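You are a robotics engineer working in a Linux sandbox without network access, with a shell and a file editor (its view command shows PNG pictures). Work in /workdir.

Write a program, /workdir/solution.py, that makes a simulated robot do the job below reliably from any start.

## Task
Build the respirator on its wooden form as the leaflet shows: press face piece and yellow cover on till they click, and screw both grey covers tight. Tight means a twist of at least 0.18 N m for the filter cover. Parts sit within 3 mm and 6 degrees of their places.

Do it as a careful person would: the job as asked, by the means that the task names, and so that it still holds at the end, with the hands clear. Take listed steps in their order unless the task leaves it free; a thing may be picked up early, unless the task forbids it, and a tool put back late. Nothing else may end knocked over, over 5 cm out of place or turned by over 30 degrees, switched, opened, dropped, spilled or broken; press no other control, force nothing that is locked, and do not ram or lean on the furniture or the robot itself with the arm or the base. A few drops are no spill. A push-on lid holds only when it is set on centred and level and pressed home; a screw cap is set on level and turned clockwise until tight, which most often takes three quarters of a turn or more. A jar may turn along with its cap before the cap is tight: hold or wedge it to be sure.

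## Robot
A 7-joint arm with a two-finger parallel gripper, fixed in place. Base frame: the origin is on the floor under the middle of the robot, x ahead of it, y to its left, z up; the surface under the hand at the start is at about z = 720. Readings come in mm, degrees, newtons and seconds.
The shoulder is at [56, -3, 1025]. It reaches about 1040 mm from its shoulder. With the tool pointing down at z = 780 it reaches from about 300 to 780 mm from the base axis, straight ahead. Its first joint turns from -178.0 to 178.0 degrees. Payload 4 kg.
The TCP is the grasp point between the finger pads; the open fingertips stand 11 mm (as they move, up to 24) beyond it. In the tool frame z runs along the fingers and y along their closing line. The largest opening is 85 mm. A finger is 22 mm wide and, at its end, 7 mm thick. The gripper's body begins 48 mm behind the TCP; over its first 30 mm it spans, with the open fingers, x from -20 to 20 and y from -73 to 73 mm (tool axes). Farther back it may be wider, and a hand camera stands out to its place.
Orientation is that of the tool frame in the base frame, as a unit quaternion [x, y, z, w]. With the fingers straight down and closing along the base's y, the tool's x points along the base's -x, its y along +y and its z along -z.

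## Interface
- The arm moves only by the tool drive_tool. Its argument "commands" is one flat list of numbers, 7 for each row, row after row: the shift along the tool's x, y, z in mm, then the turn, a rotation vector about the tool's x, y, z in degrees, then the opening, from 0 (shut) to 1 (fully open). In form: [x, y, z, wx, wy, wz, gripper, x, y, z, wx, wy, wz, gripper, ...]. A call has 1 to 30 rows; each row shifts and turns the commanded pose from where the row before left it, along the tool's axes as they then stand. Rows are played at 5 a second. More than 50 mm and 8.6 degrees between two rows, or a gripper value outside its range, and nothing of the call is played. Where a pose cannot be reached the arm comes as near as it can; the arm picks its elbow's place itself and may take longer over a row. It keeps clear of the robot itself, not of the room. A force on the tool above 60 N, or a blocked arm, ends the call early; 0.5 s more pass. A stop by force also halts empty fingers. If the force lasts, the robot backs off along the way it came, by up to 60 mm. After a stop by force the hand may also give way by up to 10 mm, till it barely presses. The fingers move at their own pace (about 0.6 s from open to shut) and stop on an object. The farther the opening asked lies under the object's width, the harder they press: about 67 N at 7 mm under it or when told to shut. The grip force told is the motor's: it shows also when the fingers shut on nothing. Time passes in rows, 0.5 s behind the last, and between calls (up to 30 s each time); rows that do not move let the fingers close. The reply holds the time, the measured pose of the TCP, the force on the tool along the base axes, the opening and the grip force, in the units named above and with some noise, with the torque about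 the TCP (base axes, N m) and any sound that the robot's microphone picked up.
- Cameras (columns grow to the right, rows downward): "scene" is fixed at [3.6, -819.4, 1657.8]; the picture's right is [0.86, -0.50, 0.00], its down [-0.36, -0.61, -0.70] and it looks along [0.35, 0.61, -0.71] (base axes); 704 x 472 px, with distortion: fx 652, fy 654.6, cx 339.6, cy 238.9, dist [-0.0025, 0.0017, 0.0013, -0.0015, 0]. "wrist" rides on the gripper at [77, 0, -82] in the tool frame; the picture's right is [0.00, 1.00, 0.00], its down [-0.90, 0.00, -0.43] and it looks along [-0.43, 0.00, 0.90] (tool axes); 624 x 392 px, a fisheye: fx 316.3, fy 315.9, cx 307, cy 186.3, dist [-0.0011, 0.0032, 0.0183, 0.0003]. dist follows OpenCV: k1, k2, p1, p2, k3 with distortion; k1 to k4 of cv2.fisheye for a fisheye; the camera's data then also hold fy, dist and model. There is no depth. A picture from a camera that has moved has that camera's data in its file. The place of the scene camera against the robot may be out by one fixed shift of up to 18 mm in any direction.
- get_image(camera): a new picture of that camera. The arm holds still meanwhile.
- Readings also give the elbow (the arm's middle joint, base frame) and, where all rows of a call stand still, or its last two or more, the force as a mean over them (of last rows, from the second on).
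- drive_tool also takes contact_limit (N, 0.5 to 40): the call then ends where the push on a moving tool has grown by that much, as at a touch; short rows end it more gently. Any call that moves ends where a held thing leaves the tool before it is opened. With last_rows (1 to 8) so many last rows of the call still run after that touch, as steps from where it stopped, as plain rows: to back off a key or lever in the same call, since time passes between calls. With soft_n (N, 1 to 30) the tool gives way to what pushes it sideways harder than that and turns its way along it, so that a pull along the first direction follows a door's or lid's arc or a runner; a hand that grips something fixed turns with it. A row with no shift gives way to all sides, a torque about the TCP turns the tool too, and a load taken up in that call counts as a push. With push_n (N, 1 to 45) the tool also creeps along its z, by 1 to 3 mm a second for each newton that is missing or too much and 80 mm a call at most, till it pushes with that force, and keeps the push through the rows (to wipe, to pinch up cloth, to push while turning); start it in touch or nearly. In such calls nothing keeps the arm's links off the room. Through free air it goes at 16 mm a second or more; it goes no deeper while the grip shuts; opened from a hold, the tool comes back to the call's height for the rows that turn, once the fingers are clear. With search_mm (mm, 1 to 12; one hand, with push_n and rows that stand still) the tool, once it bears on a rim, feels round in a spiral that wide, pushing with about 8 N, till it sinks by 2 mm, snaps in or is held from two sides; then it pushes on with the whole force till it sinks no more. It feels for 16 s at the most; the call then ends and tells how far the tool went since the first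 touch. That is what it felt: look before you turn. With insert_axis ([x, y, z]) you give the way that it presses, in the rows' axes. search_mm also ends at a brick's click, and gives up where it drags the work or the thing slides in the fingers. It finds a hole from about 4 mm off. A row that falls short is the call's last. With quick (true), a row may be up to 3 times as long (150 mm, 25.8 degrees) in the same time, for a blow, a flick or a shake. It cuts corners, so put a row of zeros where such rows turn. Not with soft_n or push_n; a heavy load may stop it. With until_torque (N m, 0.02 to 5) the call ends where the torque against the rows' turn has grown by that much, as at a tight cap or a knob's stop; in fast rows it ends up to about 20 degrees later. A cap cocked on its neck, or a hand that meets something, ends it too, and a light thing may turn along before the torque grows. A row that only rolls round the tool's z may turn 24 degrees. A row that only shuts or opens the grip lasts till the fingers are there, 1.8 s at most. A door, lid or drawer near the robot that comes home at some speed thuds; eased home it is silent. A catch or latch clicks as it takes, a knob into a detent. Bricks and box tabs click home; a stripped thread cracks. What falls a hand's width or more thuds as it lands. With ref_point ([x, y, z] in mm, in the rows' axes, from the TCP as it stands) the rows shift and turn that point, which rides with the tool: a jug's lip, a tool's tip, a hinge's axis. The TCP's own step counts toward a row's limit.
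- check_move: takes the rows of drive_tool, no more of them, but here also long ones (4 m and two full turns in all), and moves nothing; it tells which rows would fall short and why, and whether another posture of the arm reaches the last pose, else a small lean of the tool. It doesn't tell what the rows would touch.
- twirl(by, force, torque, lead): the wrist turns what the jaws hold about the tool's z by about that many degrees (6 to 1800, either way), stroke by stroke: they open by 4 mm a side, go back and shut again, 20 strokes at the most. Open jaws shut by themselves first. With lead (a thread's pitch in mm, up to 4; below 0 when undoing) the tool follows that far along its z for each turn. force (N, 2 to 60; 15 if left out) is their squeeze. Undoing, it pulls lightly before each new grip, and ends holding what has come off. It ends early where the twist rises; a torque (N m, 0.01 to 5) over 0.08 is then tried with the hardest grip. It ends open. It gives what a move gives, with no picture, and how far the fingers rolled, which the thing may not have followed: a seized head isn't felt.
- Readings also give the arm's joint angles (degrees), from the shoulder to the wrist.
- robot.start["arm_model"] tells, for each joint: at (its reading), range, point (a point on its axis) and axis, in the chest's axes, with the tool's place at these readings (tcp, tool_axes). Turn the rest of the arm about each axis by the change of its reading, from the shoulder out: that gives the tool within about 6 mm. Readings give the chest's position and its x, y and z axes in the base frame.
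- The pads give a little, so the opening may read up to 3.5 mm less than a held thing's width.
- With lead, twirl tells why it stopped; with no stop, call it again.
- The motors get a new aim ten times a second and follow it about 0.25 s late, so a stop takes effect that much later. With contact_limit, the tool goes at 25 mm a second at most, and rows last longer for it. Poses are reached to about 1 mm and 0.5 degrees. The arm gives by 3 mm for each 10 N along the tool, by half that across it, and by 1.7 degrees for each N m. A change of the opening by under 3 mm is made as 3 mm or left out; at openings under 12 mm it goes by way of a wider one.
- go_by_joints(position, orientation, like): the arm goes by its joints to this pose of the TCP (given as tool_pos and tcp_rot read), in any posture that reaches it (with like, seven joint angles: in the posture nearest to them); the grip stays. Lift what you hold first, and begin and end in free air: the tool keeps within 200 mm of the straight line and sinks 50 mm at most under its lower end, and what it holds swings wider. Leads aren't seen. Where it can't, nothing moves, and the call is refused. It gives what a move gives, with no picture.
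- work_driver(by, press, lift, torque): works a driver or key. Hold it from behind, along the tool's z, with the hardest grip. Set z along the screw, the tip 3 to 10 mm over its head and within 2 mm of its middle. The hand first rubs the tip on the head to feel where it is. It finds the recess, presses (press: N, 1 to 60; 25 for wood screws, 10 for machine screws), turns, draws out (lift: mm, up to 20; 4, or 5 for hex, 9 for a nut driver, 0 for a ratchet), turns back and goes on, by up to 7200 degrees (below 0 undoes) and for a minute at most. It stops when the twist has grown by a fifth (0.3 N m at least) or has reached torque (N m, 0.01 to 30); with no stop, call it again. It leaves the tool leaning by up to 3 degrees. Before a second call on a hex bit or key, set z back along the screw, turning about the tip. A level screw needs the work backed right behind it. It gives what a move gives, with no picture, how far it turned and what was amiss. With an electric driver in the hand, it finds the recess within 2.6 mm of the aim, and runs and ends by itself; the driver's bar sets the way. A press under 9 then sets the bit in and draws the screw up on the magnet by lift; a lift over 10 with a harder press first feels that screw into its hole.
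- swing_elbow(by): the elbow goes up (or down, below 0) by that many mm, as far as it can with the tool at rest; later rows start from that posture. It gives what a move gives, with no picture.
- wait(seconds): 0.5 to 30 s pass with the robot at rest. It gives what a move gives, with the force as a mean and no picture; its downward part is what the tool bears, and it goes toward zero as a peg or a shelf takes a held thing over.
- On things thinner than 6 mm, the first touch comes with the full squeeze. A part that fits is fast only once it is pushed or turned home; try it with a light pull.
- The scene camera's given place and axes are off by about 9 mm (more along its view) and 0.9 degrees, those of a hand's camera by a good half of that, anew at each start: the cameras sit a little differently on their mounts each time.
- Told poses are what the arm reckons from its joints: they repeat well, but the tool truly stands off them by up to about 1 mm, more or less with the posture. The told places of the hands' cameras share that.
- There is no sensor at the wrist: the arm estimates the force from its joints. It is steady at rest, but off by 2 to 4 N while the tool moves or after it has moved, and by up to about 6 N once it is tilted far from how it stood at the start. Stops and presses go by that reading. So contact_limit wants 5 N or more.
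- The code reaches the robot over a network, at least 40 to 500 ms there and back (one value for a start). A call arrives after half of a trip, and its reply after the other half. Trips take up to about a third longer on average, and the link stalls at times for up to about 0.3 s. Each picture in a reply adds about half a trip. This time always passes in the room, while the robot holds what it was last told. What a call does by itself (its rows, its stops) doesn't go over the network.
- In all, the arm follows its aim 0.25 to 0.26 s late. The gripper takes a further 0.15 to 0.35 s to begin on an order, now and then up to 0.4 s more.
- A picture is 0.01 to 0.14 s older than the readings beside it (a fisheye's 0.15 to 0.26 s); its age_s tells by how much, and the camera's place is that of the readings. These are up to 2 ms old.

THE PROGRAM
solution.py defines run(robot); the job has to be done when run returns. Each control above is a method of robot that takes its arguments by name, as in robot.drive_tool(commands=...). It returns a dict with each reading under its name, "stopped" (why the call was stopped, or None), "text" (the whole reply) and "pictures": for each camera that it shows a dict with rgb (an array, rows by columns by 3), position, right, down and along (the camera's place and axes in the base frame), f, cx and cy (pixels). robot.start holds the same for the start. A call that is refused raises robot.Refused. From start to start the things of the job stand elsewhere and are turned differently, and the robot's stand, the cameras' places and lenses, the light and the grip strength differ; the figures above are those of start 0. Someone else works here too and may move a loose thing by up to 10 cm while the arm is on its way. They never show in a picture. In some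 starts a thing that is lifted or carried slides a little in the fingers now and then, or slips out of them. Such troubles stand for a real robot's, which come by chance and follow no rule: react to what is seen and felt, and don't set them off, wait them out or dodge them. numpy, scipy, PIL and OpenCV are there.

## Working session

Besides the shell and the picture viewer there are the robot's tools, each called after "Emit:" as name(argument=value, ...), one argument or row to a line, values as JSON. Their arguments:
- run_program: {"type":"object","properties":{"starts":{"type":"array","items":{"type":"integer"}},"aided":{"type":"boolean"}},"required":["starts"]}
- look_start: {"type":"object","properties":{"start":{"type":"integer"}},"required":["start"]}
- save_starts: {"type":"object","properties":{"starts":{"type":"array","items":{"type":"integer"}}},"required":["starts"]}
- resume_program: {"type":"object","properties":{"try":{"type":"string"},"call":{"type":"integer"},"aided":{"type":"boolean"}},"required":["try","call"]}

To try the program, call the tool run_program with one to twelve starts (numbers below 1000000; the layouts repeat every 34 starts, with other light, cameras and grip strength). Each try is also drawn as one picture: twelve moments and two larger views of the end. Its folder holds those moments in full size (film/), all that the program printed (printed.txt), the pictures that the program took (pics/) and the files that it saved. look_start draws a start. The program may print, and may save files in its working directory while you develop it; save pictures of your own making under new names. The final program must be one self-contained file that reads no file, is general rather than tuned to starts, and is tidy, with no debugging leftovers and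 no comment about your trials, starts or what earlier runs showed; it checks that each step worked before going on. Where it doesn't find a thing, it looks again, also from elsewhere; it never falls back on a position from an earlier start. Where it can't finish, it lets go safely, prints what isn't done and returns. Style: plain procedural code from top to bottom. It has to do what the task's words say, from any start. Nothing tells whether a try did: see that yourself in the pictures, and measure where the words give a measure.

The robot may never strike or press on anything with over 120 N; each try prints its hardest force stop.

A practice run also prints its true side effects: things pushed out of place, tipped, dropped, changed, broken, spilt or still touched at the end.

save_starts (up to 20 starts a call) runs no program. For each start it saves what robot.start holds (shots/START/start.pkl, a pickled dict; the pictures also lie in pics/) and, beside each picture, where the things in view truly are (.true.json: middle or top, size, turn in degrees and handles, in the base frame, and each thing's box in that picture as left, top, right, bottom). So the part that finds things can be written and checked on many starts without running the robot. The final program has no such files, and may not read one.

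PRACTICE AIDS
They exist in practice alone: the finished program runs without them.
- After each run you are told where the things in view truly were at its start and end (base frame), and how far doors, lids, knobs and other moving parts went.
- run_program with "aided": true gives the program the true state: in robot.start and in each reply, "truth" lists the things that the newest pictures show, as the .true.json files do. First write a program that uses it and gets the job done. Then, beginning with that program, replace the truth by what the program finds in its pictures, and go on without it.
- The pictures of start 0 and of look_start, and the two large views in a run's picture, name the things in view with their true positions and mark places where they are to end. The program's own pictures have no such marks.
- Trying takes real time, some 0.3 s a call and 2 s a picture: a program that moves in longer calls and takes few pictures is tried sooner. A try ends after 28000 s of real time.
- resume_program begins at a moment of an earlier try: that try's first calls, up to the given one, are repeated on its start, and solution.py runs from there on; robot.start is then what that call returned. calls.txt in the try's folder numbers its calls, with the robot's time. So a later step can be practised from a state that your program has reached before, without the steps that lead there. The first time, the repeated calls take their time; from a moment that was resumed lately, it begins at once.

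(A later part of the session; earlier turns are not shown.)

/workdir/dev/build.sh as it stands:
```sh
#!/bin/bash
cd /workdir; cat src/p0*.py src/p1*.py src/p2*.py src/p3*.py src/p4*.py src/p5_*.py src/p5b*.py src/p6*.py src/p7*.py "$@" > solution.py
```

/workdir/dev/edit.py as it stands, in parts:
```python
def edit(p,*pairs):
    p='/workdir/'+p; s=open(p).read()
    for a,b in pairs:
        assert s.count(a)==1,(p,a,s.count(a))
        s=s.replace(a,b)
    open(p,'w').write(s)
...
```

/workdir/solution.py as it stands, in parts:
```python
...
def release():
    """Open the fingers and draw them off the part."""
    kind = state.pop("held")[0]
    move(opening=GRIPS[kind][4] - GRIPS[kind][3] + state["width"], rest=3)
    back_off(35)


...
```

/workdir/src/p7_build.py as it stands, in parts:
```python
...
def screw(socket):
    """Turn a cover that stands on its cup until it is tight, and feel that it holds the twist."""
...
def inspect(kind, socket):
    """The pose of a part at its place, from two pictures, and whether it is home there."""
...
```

```bash
cd /workdir; cat src/p5_find.py src/p5b_lie.py
```

```text
# ---------------------------------------------------------------- finding parts

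def in_sight(view, points):
    """Which points of a grid are in the picture, with neither fingers nor leaflet in front."""
    eye = camera_pose(view)[0]
    depth, eye_depth = by_leaflet(points)[0], by_leaflet(eye)[0]
    _, aside, height = by_leaflet(points + (depth / (depth - eye_depth + 1e-9))[..., None] * (eye - points))
    hidden = (depth * eye_depth < 0) & (aside < 0) & (height < LEAFLET_TALL)
    return sample(open_part(view), project(view, points)) * ~hidden


def patch_shape(patches, turn, pitch):
    half = pitch * np.ceil(max(np.hypot(ahead, left) + outer for ahead, left, _, outer in patches) / pitch)
    local, shape = plan_grid([0, 0], half, pitch, 0)[..., :2], False
    for ahead, left, inner, outer in patches:
        distance = np.linalg.norm(local - ahead * unit(turn) - left * unit(turn + 90), axis=-1)
        shape = shape | ((distance >= inner) & (distance < outer))
    return shape


def colour_plans(views, colours, grid):
    """How much of each colour the pictures show on a grid, steep views counting most, and what is seen."""
    plans, seen = dict.fromkeys(colours, 0), 0
    for view in views:
        eye, pixels = camera_pose(view)[0], project(view, grid)
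        steep = (eye[2] - grid[..., 2]) / np.linalg.norm(grid - eye, axis=-1)
        weight = in_sight(view, grid) * (steep ** 4).astype(np.float32)
        plans = {colour: plan + weight * sample(coloured(view, colour), pixels) for colour, plan in plans.items()}
        seen = seen + weight
    return {colour: plan / (seen + 1e-6) for colour, plan in plans.items()}, (seen > 0.03).astype(np.float32)


def spot(views, kind, centre, half, foot=TABLE):
    """Scores and rough poses of what looks like a part in some pictures, the best first."""
    height, pattern = PATTERNS[kind]
    pitch, turns = (4.0, range(0, 360, 10)) if kind == "face piece" else (2.5, [0])
    grid = plan_grid(centre, half, pitch, foot + height)
    plans, seen = colour_plans(views, [colour for colour, _, _ in pattern], grid)
    scores = []
    for turn in turns:
        shares = [share(plans[colour], seen, patch_shape(patches, turn, pitch)) for colour, _, patches in pattern]
        scores.append(sum(part[1] * found for part, (found, _) in zip(pattern, shares)) * (shares[0][1] > 0.75))
    score, turn = np.max(scores, axis=0), np.array(turns)[np.argmax(scores, axis=0)]
    peaks = (score == cv2.dilate(score, np.ones((15, 15)))) & (score > 0.3)
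    found = [(value, np.array([*point[:2], foot, angle, 0, 0]))
             for value, point, angle in zip(score[peaks], grid[peaks], turn[peaks])]
    return sorted(found, key=lambda each: -each[0])


def find_parts(views, kind, centre, half):
    """Poses of the parts of a kind that stand on the table around a place."""
    poses = []
    for score, pose in spot(views, kind, centre, half)[:8]:
        showing = [view for view in views if in_sight(view, pose[None, None, :3] + [0, 0, 10]).all()]
        nearest = sorted(showing, key=lambda view: np.linalg.norm(camera_pose(view)[0] - pose[:3]))[:2]
        if score < 0.42 or not nearest:
            continue
        blur = 4 * nearest[0]["f"] / np.linalg.norm(camera_pose(nearest[0])[0] - pose[:3])
        turns = (-10, -6, -2, 2, 6, 10) if kind == "face piece" else (0,)
        pose, quality = max((fit(nearest, kind, pose + [0, 0, 0, turn, 0, 0], on_table(len(turns) > 1), np.ceil(blur))
                             for turn in turns), key=lambda each: each[1])
        if score * quality > 0.33 and all(np.linalg.norm(pose[:2] - other[:2]) > 15 for other in poses):
            poses.append(pose)
    return poses


def note_room(views):
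    """For spots within easy reach, how much bare table some pictures show around them."""
    grid = plan_grid(state["form"], 500, 5, TABLE + 10)
    plans, seen = colour_plans(views, ["white"], grid)
    room = 5 * cv2.distanceTransform(((plans["white"] > 0.6) * seen).astype(np.uint8), cv2.DIST_L2, 5)
    span = np.linalg.norm(grid[..., :2] - state["shoulder"][:2], axis=-1)
    usable = (span > 340) & (span < 640) & (by_leaflet(grid)[0] < -70)
    state["room"] = np.column_stack([grid[usable][:, :2], room[usable]])


def survey(sweep):
    """Pictures of the table on both sides of the form; they also tell where the leaflet stands."""
    form, rows = state["form"], []
    ahead, stops = ((-20, (380, 290, 200)), (-130, (450, 300, 150)), (70, (500, 400, 100)))[sweep % 3]
    rise(TABLE + 300)
    for side in (-1, 1):
        rows.append([look_from(beside(form, ahead, side * left), TABLE + 300, form[3] - side * 90)
                     for left in stops[::-side]])
    if state["leaflet"] is None:
        state["leaflet"] = find_leaflet(rows)
    return rows[0] + rows[1] + [look_from(beside(form, 100, 0), TABLE + 300, form[3] + 180)]


def take_stock():
    """Find the leaflet, the loose parts and the free room."""
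    for sweep in range(3):
        views = survey(sweep)
        if state["leaflet"] is not None:
            state["parts"] = {kind: find_parts(views, kind, state["form"], 600) for kind in PATTERNS}
            return note_room(views)
    raise Unfinished("the leaflet was not found")


# ---------------------------------------------------------------- finding how a fallen part lies

@lru_cache(maxsize=None)
def solid_outline(kind, slant):
    """Points and tangents on the edges of a small part, seen from so many degrees off its axis toward its x."""
    tubes, middle = SOLIDS[kind][:2]
    eye = np.array([unit(slant)[1], 0, unit(slant)[0]])
    rings = sorted({(radius, height) for tube in tubes for radius in tube[:2] if radius for height in tube[2:]})
    edges = [[*(radius * unit(angle)), height, *unit(angle + 90), 0] for radius, height in rings
             for angle in np.linspace(0, 360, int(12 + 1.2 * radius), endpoint=False)]
    edges += [[0, side * outer, height, 0, 0, 1] for _, outer, low, high in tubes for side in (-1, 1)
              for height in np.arange(low + 1, high, 3 / eye[0].clip(0.01)) if eye[0] > 0.2]
    points, tangents = np.hsplit(np.array(edges), 2)
    rays = points[:, None] + np.arange(0.5, 70, 0.5)[:, None] * eye
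    radius, height = np.linalg.norm(rays[..., :2], axis=-1), rays[..., 2]
    grille = [(0, tubes[0][0], *tubes[-1][2:])] if "cover" in kind else []
    hidden = np.any([(radius > 1.01 * inner) & (radius < outer - 0.1) & (height > low + 0.1) & (height < high - 0.1)
                     for inner, outer, low, high in tubes + grille], axis=(0, 2))
    return points[~hidden] - middle * UP, tangents[~hidden]


def edge_field(view, colour, blur):
    """The direction, as a doubled angle, and the certainty of the edges in and around a colour."""
    def directions(image, faint):
        smooth = cv2.GaussianBlur(image, (0, 0), 0.7)
        slope = np.atleast_3d(cv2.Sobel(smooth, -1, 1, 0) + 1j * cv2.Sobel(smooth, -1, 0, 1)) / 8
        return (slope ** 2).sum(axis=2) / ((np.abs(slope) ** 2).sum(axis=2) + faint ** 2)

    mask = coloured(view, colour)
    field = directions(view["tone"], 0.02) * cv2.dilate(mask, np.ones((5, 5)))
    if colour != "grey":
        field = (field + directions(mask, 0.15)) / 2
    field *= open_part(view)
    return cv2.GaussianBlur(np.dstack([field.real, field.imag]).astype(np.float32), (0, 0), blur)


def best_middle(views, fields, kind, middles, axis):
    """Of many middles, that at which a part with a given axis matches best: score, middle, axis."""
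    centre, scores = middles.mean(axis=0), 0
    for view, field in zip(views, fields):
        eye = camera_pose(view)[0] - centre
        aside = np.cross(axis, eye) + 1e-6
        frame = np.array([np.cross(aside, axis), aside, axis])
        frame /= np.linalg.norm(frame, axis=1, keepdims=True)
        points, tangents = solid_outline(kind, 2 * round(bearing([axis @ eye, np.linalg.norm(aside)]) / 2))
        pixels = project(view, centre + np.array([points, points + tangents]) @ frame)
        along = (pixels[1] - pixels[0]) @ [1, 1j]
        wanted = -along ** 2 / (np.abs(along) * np.abs(along).max() + 1e-9)
        shifts = project(view, middles)
        found = sample(field, pixels[0] + (shifts - shifts[len(shifts) // 2])[:, None])
        scores = scores + (found[..., 0] @ wanted.real + found[..., 1] @ wanted.imag) / np.sqrt(100 * np.abs(wanted).sum())
    return scores.max() / len(views), middles[scores.argmax()], axis


def how_it_lies(views, kind, guess):
    """The pose of a small part that may lie any way up near a place, and how well it matches."""
    def lattice(halves, step):
        return np.stack(np.meshgrid(*[np.arange(-half, half + 0.01, step) for half in halves]), axis=-1).reshape(-1, 3)

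    def sphere(count):
        heights = np.linspace(1, -1, count)
        axes = np.column_stack([*(np.sqrt(1 - heights ** 2) * unit(137.508 * np.arange(count))), heights])
        return axes[heights >= {"valve disc": -0.75, "filter": -0.05}.get(kind, -1)]

    def ranked(fields, middles, axes):
        return sorted((best_middle(views, fields, kind, middles, axis) for axis in axes), key=lambda each: -each[0])

    _, height, colour, least = SOLIDS[kind]
    rough, sharp = ([edge_field(view, colour, blur) for view in views] for blur in (1.8, 0.8))
    fine, middle = sphere(1500), guess[:3] + PATTERNS[kind][0] * UP
    tries = [ranked(sharp, near + lattice((3, 3, 3), 1), fine[fine @ axis > np.cos(np.radians(12))])[0]
             for _, near, axis in ranked(rough, middle + lattice((15, 15, 21), 3), sphere(200))[:10]]
    score, middle, axis = max(tries, key=lambda each: each[0])
    tilt = Rotation.align_vectors(axis, UP)[0].as_rotvec(degrees=True)
    return np.array([*(middle - height * axis), 0, *tilt[:2]]), score / least


def suspects(views, kind, centre, half):
    """Rough poses of what looks like a part at any height, other than those known, the best first."""
    known = [pose[:2] for pose in state["parts"][kind]]
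    known += [socket_pose(socket)[:2] for built, socket in state["built"] if built == kind]
    found = [each for foot in range(-8, 80, 12) for each in spot(views, kind, centre, half, TABLE + foot)]
    poses = []
    for _, pose in sorted(found, key=lambda each: -each[0]):
        if all(np.linalg.norm(pose[:2] - other) > 22 for other in known):
            known.append(pose[:2])
            depth, aside, _ = by_leaflet(pose[:3])
            bare = colour_plans(views, ["white"], plan_grid(pose, 110, 10, TABLE))[0]["white"].mean()
            if on_board(pose, 30) or (pose[2] < TABLE + 35 and bare > 0.45 and (depth < 0 or aside > 0)):
                poses.append(pose)
    return poses


def look_around(kind, pose):
    """Three close pictures of a place, from three sides."""
    height = max(TABLE + (160 if kind == "face piece" else 125), pose[2] + 75)
    rise(height)
    headings = outward(pose) + np.array([-120, 0, 120]) * (1 if wrap(state["heading"] - outward(pose)) < 0 else -1)
    return [look_from(pose[:2] - 0.6 * (height + 70 - pose[2]) * unit(heading), height, heading) for heading in headings]


def how_face_lies(views, guess):
    """The pose of a face piece that may lie askew near a place, and how well it matches."""
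    found = [each for foot in range(-8, 60, 8) for each in spot(views, "face piece", guess, 130, TABLE + foot)]
    guess = max(found, key=lambda each: each[0], default=(0, guess))[1]
    freedom, tries = np.diag([8, 8, 12, 8, 10, 10]), []
    for tilt in [np.zeros(2)] + [size * unit(way + size) for size in (14, 30) for way in range(0, 360, 60)]:
        pose = np.array([*guess[:4], *tilt])
        pose[:3] += 55 * (UP - pose_axes(pose)[:, 2])
        tries += [fit(views, "face piece", pose + [0, 0, 0, turn, 0, 0], freedom, reach=16) for turn in (-6, 6)]
    for reach in (8, 6, 4, 3):
        tries = [fit(views, "face piece", pose, freedom, reach) for pose, _ in sorted(tries, key=lambda each: -each[1])[:5]]
    pose, quality = max(tries, key=lambda each: each[1])
    return pose, quality / 0.45


def examine(kind, guess):
    """The pose of the part at a suspect place, or None if there is none, and the pictures taken."""
    views = look_around(kind, guess)
    pose, match = how_face_lies(views, guess) if kind == "face piece" else how_it_lies(views, kind, guess)
    return (pose if match > 1 else None), views


def locate(kind, place):
    """Search for a part that has got away, first near a place, then all over the table."""
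    tried = []
    for sweep in range(-1, 3):
        if sweep < 0:
            rise(TABLE + 280)
            heading = outward(place)
            wide = [look_from(place[:2] - 60 * unit(heading + turn), TABLE + 280, heading + turn) for turn in (-90, 0, 90)]
        else:
            wide = survey(sweep)
        note_room(wide)
        found = suspects(wide, kind, *((place, 260) if sweep < 0 else (state["form"], 600)))
        for guess in [pose for pose in found if all(np.linalg.norm(pose[:2] - other) > 15 for other in tried)][:4]:
            pose, views = examine(kind, guess)
            if pose is not None:
                return pose, views
            tried.append(guess[:2])
    raise Unfinished(f"a {kind} is missing")
```

```bash
cd /workdir; cat src/p6_take.py
```

```text
# ---------------------------------------------------------------- taking parts

def hand_balls(opening):
    """Balls that cover the hand: x, y, z in the tool frame, and radius."""
    tip, inner = tip_length(opening), opening / 2
    balls = [(0, 0, z, 46) for z in (-125, -165, -205, -250, -300)]
    balls += [(80, 0, -97, 26), (-45, 0, -110, 28), (0, 0, -76, 26)]
    for side in (-1, 1):
        balls += [(x, side * (inner + 3.5), tip - depth, 4.5) for x in (-7, 0, 7) for depth in (4, 13)]
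        balls += [(0, side * (inner + 8), tip - 30, 13), (0, side * (inner + 13), tip - 52, 19),
                  (0, side * (inner / 2 + 32), -68, 21), (62, side * 24, -162, 27)]
    return np.array(balls)


def clearance(place, axes, opening, columns):
    """The least gap between the hand and the leaflet or some upright columns (x, y, top, radius)."""
    balls = hand_balls(opening)
    points = place + balls[:, :3] @ axes.T
    depth, aside, height = by_leaflet(points)
    off_face = np.maximum(-depth * np.cos(np.radians(LEAFLET_LEAN)), height - LEAFLET_TALL)
    flat = np.linalg.norm(points[:, None, :2] - columns[:, :2], axis=-1) - columns[:, 3]
    above = points[:, 2:] - columns[:, 2]
    gaps = (np.hypot(flat.clip(0), above.clip(0)) + np.maximum(flat, above).clip(None, 0)).min(axis=1)
    return (np.minimum(gaps, np.hypot(off_face.clip(0), aside.clip(0))) - balls[:, 3]).min()


def on_board(place, margin=0.0):
    form = state["form"]
    return max(abs((place[:2] - form[:2]) @ unit(form[3] + turn)) for turn in (0, 90)) < BOARD_HALF + margin


def known_columns():
    """Columns for the board, the form with what is built on it, and the loose parts."""
    form = state["form"]
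    shape = FACE_COLUMNS if state["built"] else FORM_COLUMNS
    shape = shape + [(ahead, left, BOARD_THICK, 15) for ahead in range(-72, 73, 18) for left in range(-72, 73, 18)]
    columns = [(*beside(form, ahead, left), TABLE + top, radius) for ahead, left, top, radius in shape]
    standing = [(kind, pose) for kind in SOLIDS for pose in state["parts"][kind]]
    standing += [(kind, home_pose(kind, socket)) for kind, socket in state["built"][1:]]
    columns += [(*pose[:2], pose[2] + top, outer) for kind, pose in standing for _, outer, _, top in SOLIDS[kind][0]]
    return columns


def obstacles(views, kind, pose):
    """The known columns, and more for all else that some pictures show on the table around a part."""
    columns = known_columns()
    if views:
        middle = pose[:3] + 10 * pose_axes(pose)[:, 2]
        grid = plan_grid(middle, 100, 4, TABLE + 10)
        plans, _ = colour_plans(views, ["bright", "ribbed"], grid)
        own = (90 if kind == "face piece" else RINGS[kind][0][2] + 11) + 0.6 * (middle[2] - TABLE - 10)
        taken = (plans["bright"] + plans["ribbed"] > 0.5) & (np.linalg.norm(grid[..., :2] - middle[:2], axis=-1) > own)
        columns += [(x, y, TABLE + 36, 2) for x, y, _ in grid[taken] if not on_board([x, y], 8)]
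    return np.array(columns)


def grip_place(kind, pose, heading, lean):
    """Where the TCP stands to hold an upright part."""
    _, tips, _, width, _ = GRIPS[kind]
    lowest = tips if kind == "face piece" else 4.5
    tips = max(tips, lowest + 11 * abs(np.sin(np.radians(lean))))
    return pose[:3] + tips * UP - tip_length(width) * tool_axes(heading, lean)[:, 2]


def plan_grip(kind, pose, columns):
    """The heading and lean at which the hand reaches an upright part with the most room around it."""
    turns = [180] if kind == "face piece" else range(-150, 151, 10)
    best = (-np.inf, None, None)
    for turn in turns:
        heading = turn + (pose[3] if kind == "face piece" else outward(pose))
        for lean in (0, -6, 6, -12, 12, -18, 18, -24, -30, -36):
            place, axes = grip_place(kind, pose, heading, lean), tool_axes(heading, lean)
            cost = 0.025 * abs(wrap(heading - outward(pose))) + 5 * (lean != 0) + 0.15 * abs(lean)
            if 14 - cost > best[0] and reachable(place, axes) and reachable(place - 70 * axes[:, 2], axes):
                gap = min(clearance(place - back * axes[:, 2], axes, GRIPS[kind][0], columns) for back in (0, 25))
                best = max(best, (min(gap, 14) + 3 * min(gap - 4, 0) - cost, heading, lean))
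    if best[1] is None:
        raise Unfinished(f"the {kind} is out of reach")
    return best[1:]


def travel(place, heading, lean, **options):
    """Go to a pose; near the leaflet, first draw back to where the hand is free to turn."""
    if abs(wrap(heading - state["heading"])) > 15 or np.linalg.norm(place - state["aim"]) > 40:
        for point, attitude in ((state["aim"], ()), (place, (heading, lean))):
            if np.linalg.norm(off_leaflet(point) - point) > 3:
                check_free(move(off_leaflet(point), *attitude, **options))
    return check_free(move(place, heading, lean, rest=1, **options))


def check_free(reply):
    if reply["stopped"]:
        raise Setback(reply["stopped"].split(";")[0].split(": ")[-1])
    return reply


def back_off(distance):
    move(state["aim"] - distance * state["aim_axes"][:, 2], step=20)


def approach(kind, pose):
    """Come over a part until two pictures in a row show it at the same place; give that pose."""
    views, opening = [], GRIPS[kind][0]
    for _ in range(8):
        heading, lean = plan_grip(kind, pose, obstacles(views, kind, pose))
        place, down = grip_place(kind, pose, heading, lean), tool_axes(heading, lean)[:, 2]
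        if np.linalg.norm(place[:2] - state["aim"][:2]) > 40:
            if state["aim"][2] < TABLE + 125:
                rise(TABLE + 125)
            travel(np.array([*(place - 70 * down)[:2], max(TABLE + 125, place[2] + 70)]), heading, lean, opening=opening)
        travel(place - 70 * down, heading, lean, opening=opening)
        if views:
            move(place - 30 * down, rest=1)
        views, earlier = [look()], views
        found = [each for each in find_parts(views, kind, pose, 150) if not on_board(each)
                 and all(np.linalg.norm(each[:2] - other[:2]) > 10 for other in state["parts"][kind])]
        if not found:
            raise Setback(f"the {kind} is not where it was seen")
        pose, before = min(found, key=lambda each: np.linalg.norm(each[:2] - pose[:2])), pose
        if np.linalg.norm(pose[:2] - before[:2]) < 3 and abs(wrap(pose[3] - before[3])) < 3:
            if earlier:
                return pose
        elif np.linalg.norm(pose[:2] - before[:2]) > 12 or earlier:
            views = []
            back_off(40)
    raise Setback(f"the {kind} does not come to rest")


def grip(kind, pose, place, heading, shut, width):
    """Go down around a part, shut the fingers and note how it is held."""
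    move(place - 28 * tool_axes(heading, state["lean"])[:, 2], heading)
    move(place, step=4, contact_limit=9)
    if np.linalg.norm(state["at"] - place) > 3:
        raise Setback(f"the fingers met something on the way down to the {kind}")
    if abs(move(opening=shut, rest=4)["grip_width"] - width) > 2.5:
        raise Setback(f"the fingers did not shut on the {kind}")
    state["width"] = state["reply"]["grip_width"]
    hold(kind, pose)


def hold(kind, pose):
    state["held"] = (kind, (pose[:3] - state["at"]) @ state["axes"], state["axes"].T @ pose_axes(pose))


def holding():
    return "held" in state and abs(state["reply"]["grip_width"] - state["width"]) < 2


def held_pose():
    _, place, axes = state["held"]
    axes = state["axes"] @ axes
    tilt = Rotation.align_vectors(axes[:, 2], UP)[0]
    turn = bearing(tilt.inv().apply(axes[:, 0]))
    return np.array([*(state["at"] + state["axes"] @ place), turn, *tilt.as_rotvec(degrees=True)[:2]])


def upright_lean():
    """The lean of the hand at which the held part stands upright."""
    axes = state["held"][2]
    lean = bearing([-axes[2, 2], -axes[0, 2]])
    return lean if abs(lean) > 1 else 0.0


def check_hold(view):
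    """See how the part sits in the fingers now; give how far it has moved in them."""
    kind, before = state["held"][0], held_pose()
    x, y, z = state["axes"].T
    tilt = np.array([0, 0, 0, 0, *y[:2]])
    freedom = [[*(4 * x), 0, 0, 0], [*(0.8 * y), 0, 0, 0]]
    if kind == "valve disc":
        before[3] = bearing(x)
        pose, quality = fit([view], "squeezed valve", before, freedom, reach=14)
    else:
        freedom += [[*(3 * z), 0, 0, 0], 4 * tilt] + (kind == "face piece") * [[0, 0, 0, 1.5, 0, 0]]
        pose, quality = fit([view], kind, before, freedom, reach=5)
        if quality < 0.62:
            tries = [fit([view], kind, before + angle * tilt, freedom, reach=28) for angle in range(-16, 17, 4)]
            pose, quality = max(tries + [(pose, quality)], key=lambda each: each[1])
    if quality < 0.35:
        return np.inf
    hold(kind, pose)
    return max(np.linalg.norm(pose[:3] - before[:3]), np.linalg.norm(pose[4:] - before[4:]))


def carry(foot, turn=None, step=30.0, **options):
    """Bring the foot of the held part to a place, upright."""
    kind, place, _ = state["held"]
    heading, lean = state["heading"], upright_lean()
    if turn is not None:
        heading = turn + (wrap(heading - held_pose()[3]) if kind == "face piece" else 180)
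    target = np.array(foot, float) - tool_axes(heading, lean) @ place
    reply = (move if turn is None else travel)(target, heading, lean, step=step, **options)
    if not holding():
        raise Setback(f"the {kind} slipped out of the fingers")
    return reply


def release():
    """Open the fingers and draw them off the part."""
    kind = state.pop("held")[0]
    move(opening=GRIPS[kind][4] - GRIPS[kind][3] + state["width"], rest=3)
    back_off(35)


def free_spot(lean):
    """A bare spot on the table, and a heading at which the hand has room there at a given lean."""
    room, columns = state["room"], np.array(known_columns())
    needed = 100 if state["held"][0] == "face piece" or abs(lean) > 20 else 62
    cost = np.linalg.norm(room[:, :2] - state["at"][:2], axis=1) + 30 * (needed - room[:, 2]).clip(0)
    place, best = np.array([*room[cost.argmin(), :2], TABLE + 25]), (-np.inf, None)
    for turn in range(-120, 121, 20):
        axes = tool_axes(outward(place) + turn, lean)
        if reachable(place, axes) and reachable(place + 110 * UP, axes):
            gap = min(clearance(place + lift * UP, axes, 76, columns) for lift in (0, 110))
            best = max(best, (min(gap, 25) - 0.05 * abs(turn), outward(place) + turn))
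    return place[:2], outward(place) if best[1] is None else best[1]


def set_down(lean):
    """Put the held part on a free spot, with the hand at a given lean; give its pose there."""
    kind, foot, axes = state["held"]
    hang = max(np.linalg.norm(foot), 45)
    for _ in range(3):
        place, heading = free_spot(lean)
        steep = max(abs(lean), abs(state["lean"])) > 25
        across = any(on_board(point, 70) for point in np.linspace(state["at"][:2], place, 30))
        height = TABLE + hang + (100 if across or steep else 35)
        check_free(rise(max(height, state["aim"][2]), step=15))
        if steep and reachable(state["aim"], tool_axes(state["heading"])):
            travel(off_leaflet(state["aim"]), state["heading"], 0)
        middle = tool_axes(heading, lean) @ (foot + 10 * axes[:, 2])
        travel(np.array([*(place - middle[:2]), height]), heading, 0 if steep else lean, step=30)
        check_free(move(lean=lean, rest=1))
        check_free(rise(TABLE + 50 - middle[2], step=20))
        rise(TABLE - middle[2], step=3, contact_limit=6)
        if not holding():
            raise Setback(f"the {kind} slipped out of the fingers")
        pose = held_pose()
        if np.linalg.norm(pose[4:]) > 8 or pose[2] < TABLE + 9:
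            break
        state["room"][np.linalg.norm(state["room"][:, :2] - place, axis=1) < 80, 2] = 0
    release()
    return np.array([*pose[:2], TABLE, pose[3], 0, 0])


def take(kind, pose):
    """Pick a part up with the hand upright; one that needs a leaning hand is first brought nearer."""
    for _ in range(4):
        pose = approach(kind, pose)
        heading = pose[3] + 180 if kind == "face piece" else state["heading"]
        grip(kind, pose, grip_place(kind, pose, heading, state["lean"]), heading, *GRIPS[kind][2:4])
        if abs(state["lean"]) < 1:
            return
        pose = set_down(upright_lean())
    raise Setback(f"the {kind} could not be taken with the hand upright")


# ---------------------------------------------------------------- setting a fallen part up again

def plan_righting(kind, pose, columns):
    """A grip across a part that lies anyhow, from which leaning the hand stands it up, or half way up.

    Gives the place of the TCP, heading and lean to take it, the lean to put it down, the
    opening to come with, the opening to shut to and the width held.
    """
    axis = pose_axes(pose)[:, 2]
    opening, tips, shut, width, _ = GRIPS[kind]
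    point = pose[:3] + (tips + 6 if kind == "face piece" else 12) * axis
    if kind == "valve disc":
        point, opening, shut, width = (pose[:3] + 14 * axis, 20, shut, width) if axis[2] > 0.64 else (pose[:3] + axis, 36, 21, 23)
    headings = [pose[3], pose[3] + 180] if kind == "face piece" else bearing(axis) + np.arange(0, 360, 10)
    tops, best = [axis, -axis] if kind == "filter" else [axis], (-np.inf, None)
    for heading, top in [(heading, top) for heading in headings for top in tops]:
        turn, tilt = abs(wrap(heading - outward(point))), bearing([top[2], top[:2] @ unit(heading)])
        for lean in range(-55, 41, 5):
            axes = tool_axes(heading, lean)
            ends = [(10 * (goal != 0) + 8 * (abs(goal) > 90) + 0.3 * abs(tilt - goal - (end - lean)), end)
                    for goal in ((0, -118, 118) if kind == "valve disc" else (0, -90, 90, -180, 180))
                    for end in [np.clip(lean + tilt - goal, -55, 40)]]
            cost, end = min(ends)
            cost += 60 * abs(axes[:, 1] @ axis) + 0.02 * turn + 20 * (turn > 160) + 0.04 * max(abs(lean), abs(end))
            cost += abs(lean + tilt) if kind == "face piece" or width < 10 else 0
            for beyond in (6, 3) if kind == "face piece" or width < 10 else (6, 3, 0, -3):
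                place = point + (beyond - tip_length(width)) * axes[:, 2]
                lowest = (place + tip_length(width) * axes[:, 2])[2] - 11 * abs(axes[2, 0])
                if 6 - cost > best[0] and lowest > TABLE + 1.5 and reachable(place, axes) and reachable(place + 110 * UP, axes):
                    gap = min(clearance(place - back * axes[:, 2], axes, opening, columns) for back in (0, 25, 60))
                    score = min(gap, 6) + 3 * min(gap - 1, 0) - cost - 0.8 * (6 - beyond)
                    if score > best[0]:
                        best = (score, (place, heading, lean, end, opening, shut, width))
    if best[1] is None:
        raise Unfinished(f"the {kind} is out of reach")
    return best[1]


def set_up(kind, pose, views):
    """Take a part as it lies, turn it toward upright and put it on a free spot."""
    place, heading, lean, end, opening, shut, width = plan_righting(kind, pose, obstacles(views, kind, pose))
    hover = place - 60 * tool_axes(heading, lean)[:, 2]
    above = np.array([*hover[:2], max(hover[2], TABLE + 150)])
    rise(above[2])
    travel(off_leaflet(above), heading, np.clip(lean, -25, 0), opening=opening)
    check_free(move(above, lean=lean))
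    check_free(move(hover, step=20, rest=1))
    grip(kind, pose, place, heading, shut, width)
    set_down(end)


def straighten():
    """Rise clear of the work and set the hand upright."""
    place = np.array([*state["aim"][:2], max(state["aim"][2], TABLE + 150)])
    move(place)
    while not reachable(place, tool_axes(state["heading"])) and np.linalg.norm(place[:2] - state["shoulder"][:2]) > 500:
        place[:2] += 10 * unit(outward(place))
    move(off_leaflet(place), lean=0)


def let_go(kind):
    """Leave the hand empty and clear: what it still holds is put on the table."""
    if holding():
        try:
            set_down(np.clip(upright_lean(), -55, 40))
        except Setback as trouble:
            print(f"While putting the {kind} down: {trouble}.")
    if state.pop("held", None) or state["opening"] < GRIPS[kind][4]:
        move(opening=max(GRIPS[kind][4], state["reply"]["grip_width"] + 8), rest=3)
    place = state["at"].copy()
    back_off(35)
    straighten()
    move(opening=85)
    return place


def recover(kind):
    """Find a part that has gone astray and get it to stand on the bare table; give its pose there."""
    for _ in range(10):
        pose, views = locate(kind, let_go(kind))
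        if np.linalg.norm(pose[4:]) < 9 and abs(pose[2] - TABLE) < 4 and not on_board(pose, 80 if kind == "face piece" else 36):
            return np.array([*pose[:2], TABLE, pose[3], 0, 0])
        try:
            set_up(kind, pose, views)
        except Setback as trouble:
            print(f"While setting the {kind} up: {trouble}.")
    raise Unfinished(f"a fallen {kind} could not be set up again")
```

```bash
cd /workdir; cat src/p7_build.py; cat dev/log.py dev/drop.py dev/L dev/edit.py
```

```text
# ---------------------------------------------------------------- building

def socket_pose(socket):
    """The pose of a cup or of the outlet; without a socket, that of the face piece's place on the form."""
    if socket is None:
        return np.array([*beside(state["form"], 1.8, 0), TABLE + LEVELS["face piece"][2], *state["form"][3:]])
    return state["sockets"][socket].copy()


def home_pose(kind, socket):
    pose = socket_pose(socket)
    pose[2] = TABLE + LEVELS[kind][2]
    return pose


def note_sockets(face, sockets):
    for socket in sockets:
        place = beside(face, *SOCKETS[socket][1:])
        state["sockets"][socket] = np.array([*place, TABLE + LEVELS["face piece"][2], face[3], 0, 0])


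def go_home():
    """Rise over the form and take the plain posture."""
    place = np.array([*beside(state["form"], -40, 0), TABLE + 200])
    if state["aim"][2] < TABLE + 160:
        rise(TABLE + 160)
    travel(place, outward(place), 0)
    unwind(place)


def bring_over(kind, socket):
    """Carry the held part low over the table, then up and over its place."""
    target, pose, turn = socket_pose(socket), held_pose(), state["form"][3]
    high = TABLE + (62 if kind == "face piece" else 102)
    away = pose[:2] - state["form"][:2]
    gate = 175 if kind == "face piece" else 150
    if np.linalg.norm(away) > gate + 20:
        carry([*pose[:2], TABLE + 45], step=15)
        carry([*(state["form"][:2] + gate * unit(bearing(away))), TABLE + 45], turn)
    carry([*held_pose()[:2], high], step=15)
    carry([*target[:2], high], turn)


def lower(kind, socket):
    """Let the held part down on its place; if it stays on a rim, feel round till it sinks in."""
    target, (clear, set_on, _) = socket_pose(socket), LEVELS[kind]
    highest = TABLE + set_on + (0.8 if kind == "valve disc" else 3)
    if not carry([*target[:2], TABLE + clear], step=5, contact_limit=7)["stopped"]:
        carry([*target[:2], TABLE + set_on - 4], step=2, contact_limit=7)
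    if held_pose()[2] > highest:
        move(rest=4, push_n=9, search_mm=5)
    return holding() and held_pose()[2] < highest + 0.4


def press():
    """Press the held part down, harder each time, until it clicks; then take the load off."""
    for force in (22, 33, 45):
        if not heard("snap", "click"):
            move(rest=10, push_n=force)
    for _ in range(8):
        if not heard("snap", "click") and state["reply"]["ft_force"][2] < 52:
            move(state["aim"] - UP, rest=2)
    move(rest=12, push_n=2)
    return heard("snap", "click")


def twirl(by, **options):
    """Turn the cover between the fingers; give how far they rolled."""
    reply = note(state["robot"].twirl(by=by, force=25, lead=3 * np.sign(by).item(), **options))
    adopt_pose()
    return abs(reply["fingers rolled"])


def screw(socket):
    """Turn a cover that stands on its cup until it is tight, and feel that it holds the twist."""
    state.pop("held")
    move(opening=GRIPS["grey cover"][4], rest=3)
    pose = socket_pose(socket)
    pose[2] = TABLE + LEVELS["grey cover"][1]
    move(grip_place("grey cover", pose, 0, 0), lean=0, step=5, contact_limit=9)
    rolled = twist = 0
    while twist < 0.36 and rolled < 1800:
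        rolled += max(twirl(900, torque=0.3), 100)
        slack = move(opening=0, rest=4)["ft_torque"][2]
        for _ in range(12):
            twist = move(heading=state["heading"] - 0.6, rest=2)["ft_torque"][2] - slack
            if twist >= 0.36:
                break
        move(opening=GRIPS["grey cover"][4], rest=3)
    back_off(35)
    return twist >= 0.36 and not heard("crack")


def unscrew(pose):
    """Take a cover off its cup again."""
    place = grip_place("grey cover", pose, 0, 0)
    travel(place + 40 * UP, state["heading"], 0, opening=GRIPS["grey cover"][0])
    move(place, step=4, contact_limit=9)
    twirl(-1100)
    if move(opening=0, rest=4)["grip_width"] > GRIPS["grey cover"][3] - 2.5:
        state["width"] = state["reply"]["grip_width"]
        hold("grey cover", np.array([*(state["at"] + pose[:3] - place), 0, 0, 0]))


def inspect(kind, socket):
    """The pose of a part at its place, from two pictures, and whether it is home there."""
    target, turn, views = home_pose(kind, socket), state["form"][3], []
    if kind == "face piece":
        height, stands, freedom = 135, [(-25, CUP_APART), (-25, -CUP_APART)], np.diag([3, 3, 2, 2, 2, 2])
    else:
        height, stands, freedom = 122, [(0, 0), (-55, 0)], np.diag([3, 3, 2, 0, 4, 4])[[0, 1, 2, 4, 5]]
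    rise(TABLE + height)
    for ahead, left in stands:
        move([*beside(target, ahead, left), TABLE + height], turn + 180, 0, 85, rest=1)
        views.append(look())
    pose, quality = fit(views, "seated valve" if kind == "valve disc" else kind, target, freedom, reach=10)
    offset = pose - target
    home = quality > 0.4 and np.linalg.norm(offset[:2]) < 2.5 and abs(offset[2] - 0.8) < 2.6 and np.linalg.norm(offset[3:]) < 5
    return pose, home


def put_on(kind, socket, wary):
    """Put the held part on its place, make it fast and check that it is home."""
    bring_over(kind, socket)
    view = look()
    if check_hold(view) > (2 if kind == "valve disc" else 4) and wary:
        raise Setback(f"the {kind} has moved in the fingers")
    if kind == "valve disc":
        face, quality = fit([view], "face piece", state["face"], on_table(True), reach=5)
        if quality > 0.5:
            note_sockets(face, [socket])
    state["heard"].clear()
    if not lower(kind, socket):
        raise Setback(f"the {kind} did not sink into its place")
    if kind in ("face piece", "yellow cover") and not press():
        raise Setback(f"the {kind} did not click")
    tight = screw(socket) if kind == "grey cover" else release() is None
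    pose, home = inspect(kind, socket)
    if not (home and tight):
        if kind == "grey cover":
            unscrew(np.array([*socket_pose(socket)[:2], pose[2], 0, 0, 0]))
        raise Setback(f"the {kind} is not home")
    if kind == "face piece":
        state["face"] = np.array([*pose[:2], TABLE + LEVELS[kind][2], pose[3], 0, 0])
        note_sockets(state["face"], range(3))


def build(kind, socket):
    """Do one step of the leaflet, beginning it anew when something goes wrong."""
    loose = state["parts"][kind]
    loose.sort(key=lambda pose: -np.linalg.norm(pose[:2] - state["form"][:2]))
    pose = loose.pop() if loose else None
    for attempt in range(7):
        try:
            pose = recover(kind) if pose is None else pose
            go_home()
            take(kind, pose)
            put_on(kind, socket, wary=attempt < 3)
            state["built"].append((kind, socket))
            return
        except Setback as trouble:
            print(f"Beginning again with the {kind}: {trouble}.")
            pose = None
    raise Unfinished(f"the {kind} could not be put on")


def run(robot):
    state.clear()
    state.update(robot=robot, heard=[], mount=np.zeros(6), leaflet=None, sockets={}, parts={}, built=[])
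    note(robot.start)
    measure_arm(robot.start)
    adopt_pose()
    try:
        state["form"] = calibrate(find_form(robot.start))
        take_stock()
        for kind, socket in STEPS:
            build(kind, socket)
        go_home()
        print("The respirator is built.")
    except (Unfinished, Setback, robot.Refused) as trouble:
        left = [kind for kind, _ in STEPS[len(state["built"]):]]
        print(f"Stopped: {trouble}. Not put on: {', '.join(left) or 'nothing'}.")
        if state["parts"] and left:
            let_go(left[0])




# ======== dev logging
import pickle, traceback
np.set_printoptions(precision=1,suppress=True,linewidth=220)
_NAMES={"valve disc":"valve disc","filter":"pleated filter","grey cover":"filter cover","yellow cover":"outlet cover","face piece":"respirator face piece"}
_dev={'n':0,'truth':[],'log':open('log.txt','w'),'views':[]}
def _p(*a):
    print('%6.1f'%state['reply']['time_s'],*a,file=_dev['log'],flush=True)
def _fmt(x):
    if isinstance(x,dict): return '{}'
    if isinstance(x,np.ndarray) and x.size<=6: return ' '.join(str(x).split())
    if isinstance(x,(float,np.floating)): return '%.2f'%x
    if isinstance(x,(list,tuple)): return '['+','.join(_fmt(y) for y in x[:7])+']'
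    if isinstance(x,np.ndarray) and x.size>6: return 'arr'
    return str(x)
def _wrap(name):
    f=globals()[name]
    def g(*a,**k):
        try: r=f(*a,**k)
        except Exception as e:
            _p(name,_fmt(a),'RAISES',repr(e)); raise
        if name=='fit': _p('   fit',a[1],'view',[v.get('n') for v in a[0]],'d',np.round(r[0]-a[2],1),'q %.2f'%r[1]) if len(a[0])<4 and not _dev.get('quiet') else None
        else: _p(name,_fmt(a),'->',_fmt(r))
        return r
    globals()[name]=g
for _n in 'calibrate find_leaflet plan_grip approach grip check_hold set_down lower press screw twirl unscrew inspect fit build how_it_lies suspects plan_righting recover free_spot'.split():
    if _n in globals(): _wrap(_n)
_survey=take_stock
def take_stock(*a):
    _dev['quiet']=True
    try: return _survey(*a)
    finally: _dev['quiet']=False; _p('parts',{k:len(v) for k,v in state['parts'].items()})
_fp=find_parts
def find_parts(views,kind,*a):
    q=_dev.get('quiet'); _dev['quiet']=True
    try: r=_fp(views,kind,*a)
    finally: _dev['quiet']=q
    if not q: _p('   found',kind,[v['n'] for v in views],*[p[[0,1,3]] for p in r],'truth',[t['centre'][:2] for t in _dev['truth'] if t['name']==_NAMES[kind] and np.linalg.norm(np.array(t['centre'][:2])-a[0][:2])<150])
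    return r
_note=note
def note(reply):
    r=_note(reply)
    if reply.get('stopped') or reply.get('heard') or abs(reply['ft_force'][2])>12 or abs(reply['ft_torque'][2])>0.36: _p('   reply',state['at'],'F',reply['ft_force'],'Tz',reply['ft_torque'][2],'w',reply['grip_width'],'|',(reply.get('stopped') or '').split(';')[0][8:],'|',reply.get('heard'),[l for l in reply['text'].splitlines() if l.startswith(('fingers','search','went','since'))])
    return r
def look(camera='wrist'):
    r=listen(state['robot'].get_image(camera=camera)); v=make_view(r['pictures'][camera]); v['n']=_dev['n']; _dev['n']+=1
    _dev['truth']=r.get('truth',[])
    pickle.dump(dict(pic=r['pictures'][camera],hand=v['hand'],truth=_dev['truth'],st={k:state.get(k) for k in('mount','form','face','leaflet','held','sockets','parts','built','links','shoulder')}),open('v%03d.pkl'%v['n'],'wb'))
    if 'held' in state and _dev['truth']:
        hp=held_pose(); T=[t for t in _dev['truth'] if t['name']==_NAMES[state['held'][0]]]
        if T:
            t=min(T,key=lambda t:np.linalg.norm(np.array(t['centre'])-hp[:3])); _p('   held truth',t['centre'],t['tilt'],t['foot_top_z'],'believed',hp)
    return v
_insp=inspect
def inspect(kind,socket):
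    r=_insp(kind,socket); T=[t for t in _dev['truth'] if t['name']==_NAMES[kind]]
    if T:
        t=min(T,key=lambda t:np.linalg.norm(np.array(t['centre'])-r[0][:3])); _p('   placed truth',t['centre'],t['tilt'],t['foot_top_z'])
    return r
_exam=examine
def examine(kind,guess):
    _dev['quiet']=True
    try: pose,views=_exam(kind,guess)
    finally: _dev['quiet']=False
    T=[t for n in views for t in pickle.load(open('v%03d.pkl'%n['n'],'rb'))['truth'] if t['name']==_NAMES[kind] and np.linalg.norm(np.array(t['centre'][:2])-guess[:2])<45]
    t=min(T,key=lambda t:np.linalg.norm(np.array(t['centre'][:2])-guess[:2])) if T else None
    pickle.dump(dict(kind=kind,n=views[0]['n'],guess=guess,t=t,pose=pose),open('e%03d.pkl'%views[0]['n'],'wb'))
    half={'valve disc':9,'face piece':31}.get(kind,11)
    _p('EXAMINE',kind,views[0]['n'],'guess',guess[:3],'got',None if pose is None else (pose[:3]+half*pose_axes(pose)[:,2],'tilt %.0f'%np.linalg.norm(pose[4:])),'truth',t and (t['centre'],t['tilt']))
    return pose,views
_run=run
def run(robot):
    try: _run(robot)
    except Exception: traceback.print_exc()
    print('mount',state['mount'],'form',state['form'][[0,1,3]],)

_bring=bring_over
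_rng=np.random.default_rng()
_dropped=set()
def bring_over(kind,socket):
    if (kind,socket) in _dropped or kind not in DROP_KINDS: return _bring(kind,socket)
    _dropped.add((kind,socket))
    target,pose,turn=socket_pose(socket),held_pose(),state['form'][3]
    away=pose[:2]-state['form'][:2]
    gate=state['form'][:2]+min(175 if kind=='face piece' else 150,np.linalg.norm(away))*unit(bearing(away))
    carry([*pose[:2],TABLE+45],step=15)
    carry([*gate,TABLE+45],turn)
    carry([*gate,TABLE+(62 if kind=='face piece' else 102)],step=15)
    f=_rng.uniform(0.0,1.0)
    way=target[:2]-gate; n=max(1,int(round(f*np.linalg.norm(way)/25)))
    d=state['aim_axes'].T@np.array([*(way/np.linalg.norm(way)*25),0])
    rows=[[*d,0,0,0,state['opening']/85]]*(n-1)+[[*d,0,0,0,(GRIPS[kind][3]+12)/85]]*2
    note(state['robot'].drive_tool(commands=[float(x) for r in rows for x in r])); adopt_pose()
    _p('DROPPED',kind,'f %.1f'%f)
    raise Setback('dropped on purpose')
DROP_KINDS=['valve disc','filter','grey cover','yellow cover','face piece']
#!/bin/bash
grep -vE "   fit|found|plan_grip|held truth|suspects|free_spot|how_it_lies| approach.*->| build.*None| grip .*None|changed by as much" $1 | sed -E 's/ +/ /g; s/array//g' | cut -c1-${2:-200}
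def edit(p,*pairs):
    p='/workdir/'+p; s=open(p).read()
    for a,b in pairs:
        assert s.count(a)==1,(p,a,s.count(a))
        s=s.replace(a,b)
    open(p,'w').write(s)
def swap(p,start,end,new):
    p='/workdir/'+p; s=open(p).read(); a=s.index(start); b=s.index(end,a+1) if end else len(s)
    open(p,'w').write(s[:a]+new+s[b:])
```

```bash
cd /workdir; python - <<'E'
import sys; sys.path.insert(0,'dev')
from edit import *
edit('src/p7_build.py',('''    tight = screw(socket) if kind == "grey cover" else release() is None
    pose, home = inspect(kind, socket)
    if not (home and tight):
''','''    fast = True
    if kind == "grey cover":
        fast = screw(socket)
    else:
        release()
    pose, home = inspect(kind, socket)
    if not (home and fast):
'''))
E
dev/build.sh dev/log.py; python -c "import ast;ast.parse(open('solution.py').read())"; ls runs | tail -8
```

```text
018_start35
018_start9
019_start12
019_start9
020_start11
020_start12
020_start16
020_start9
```

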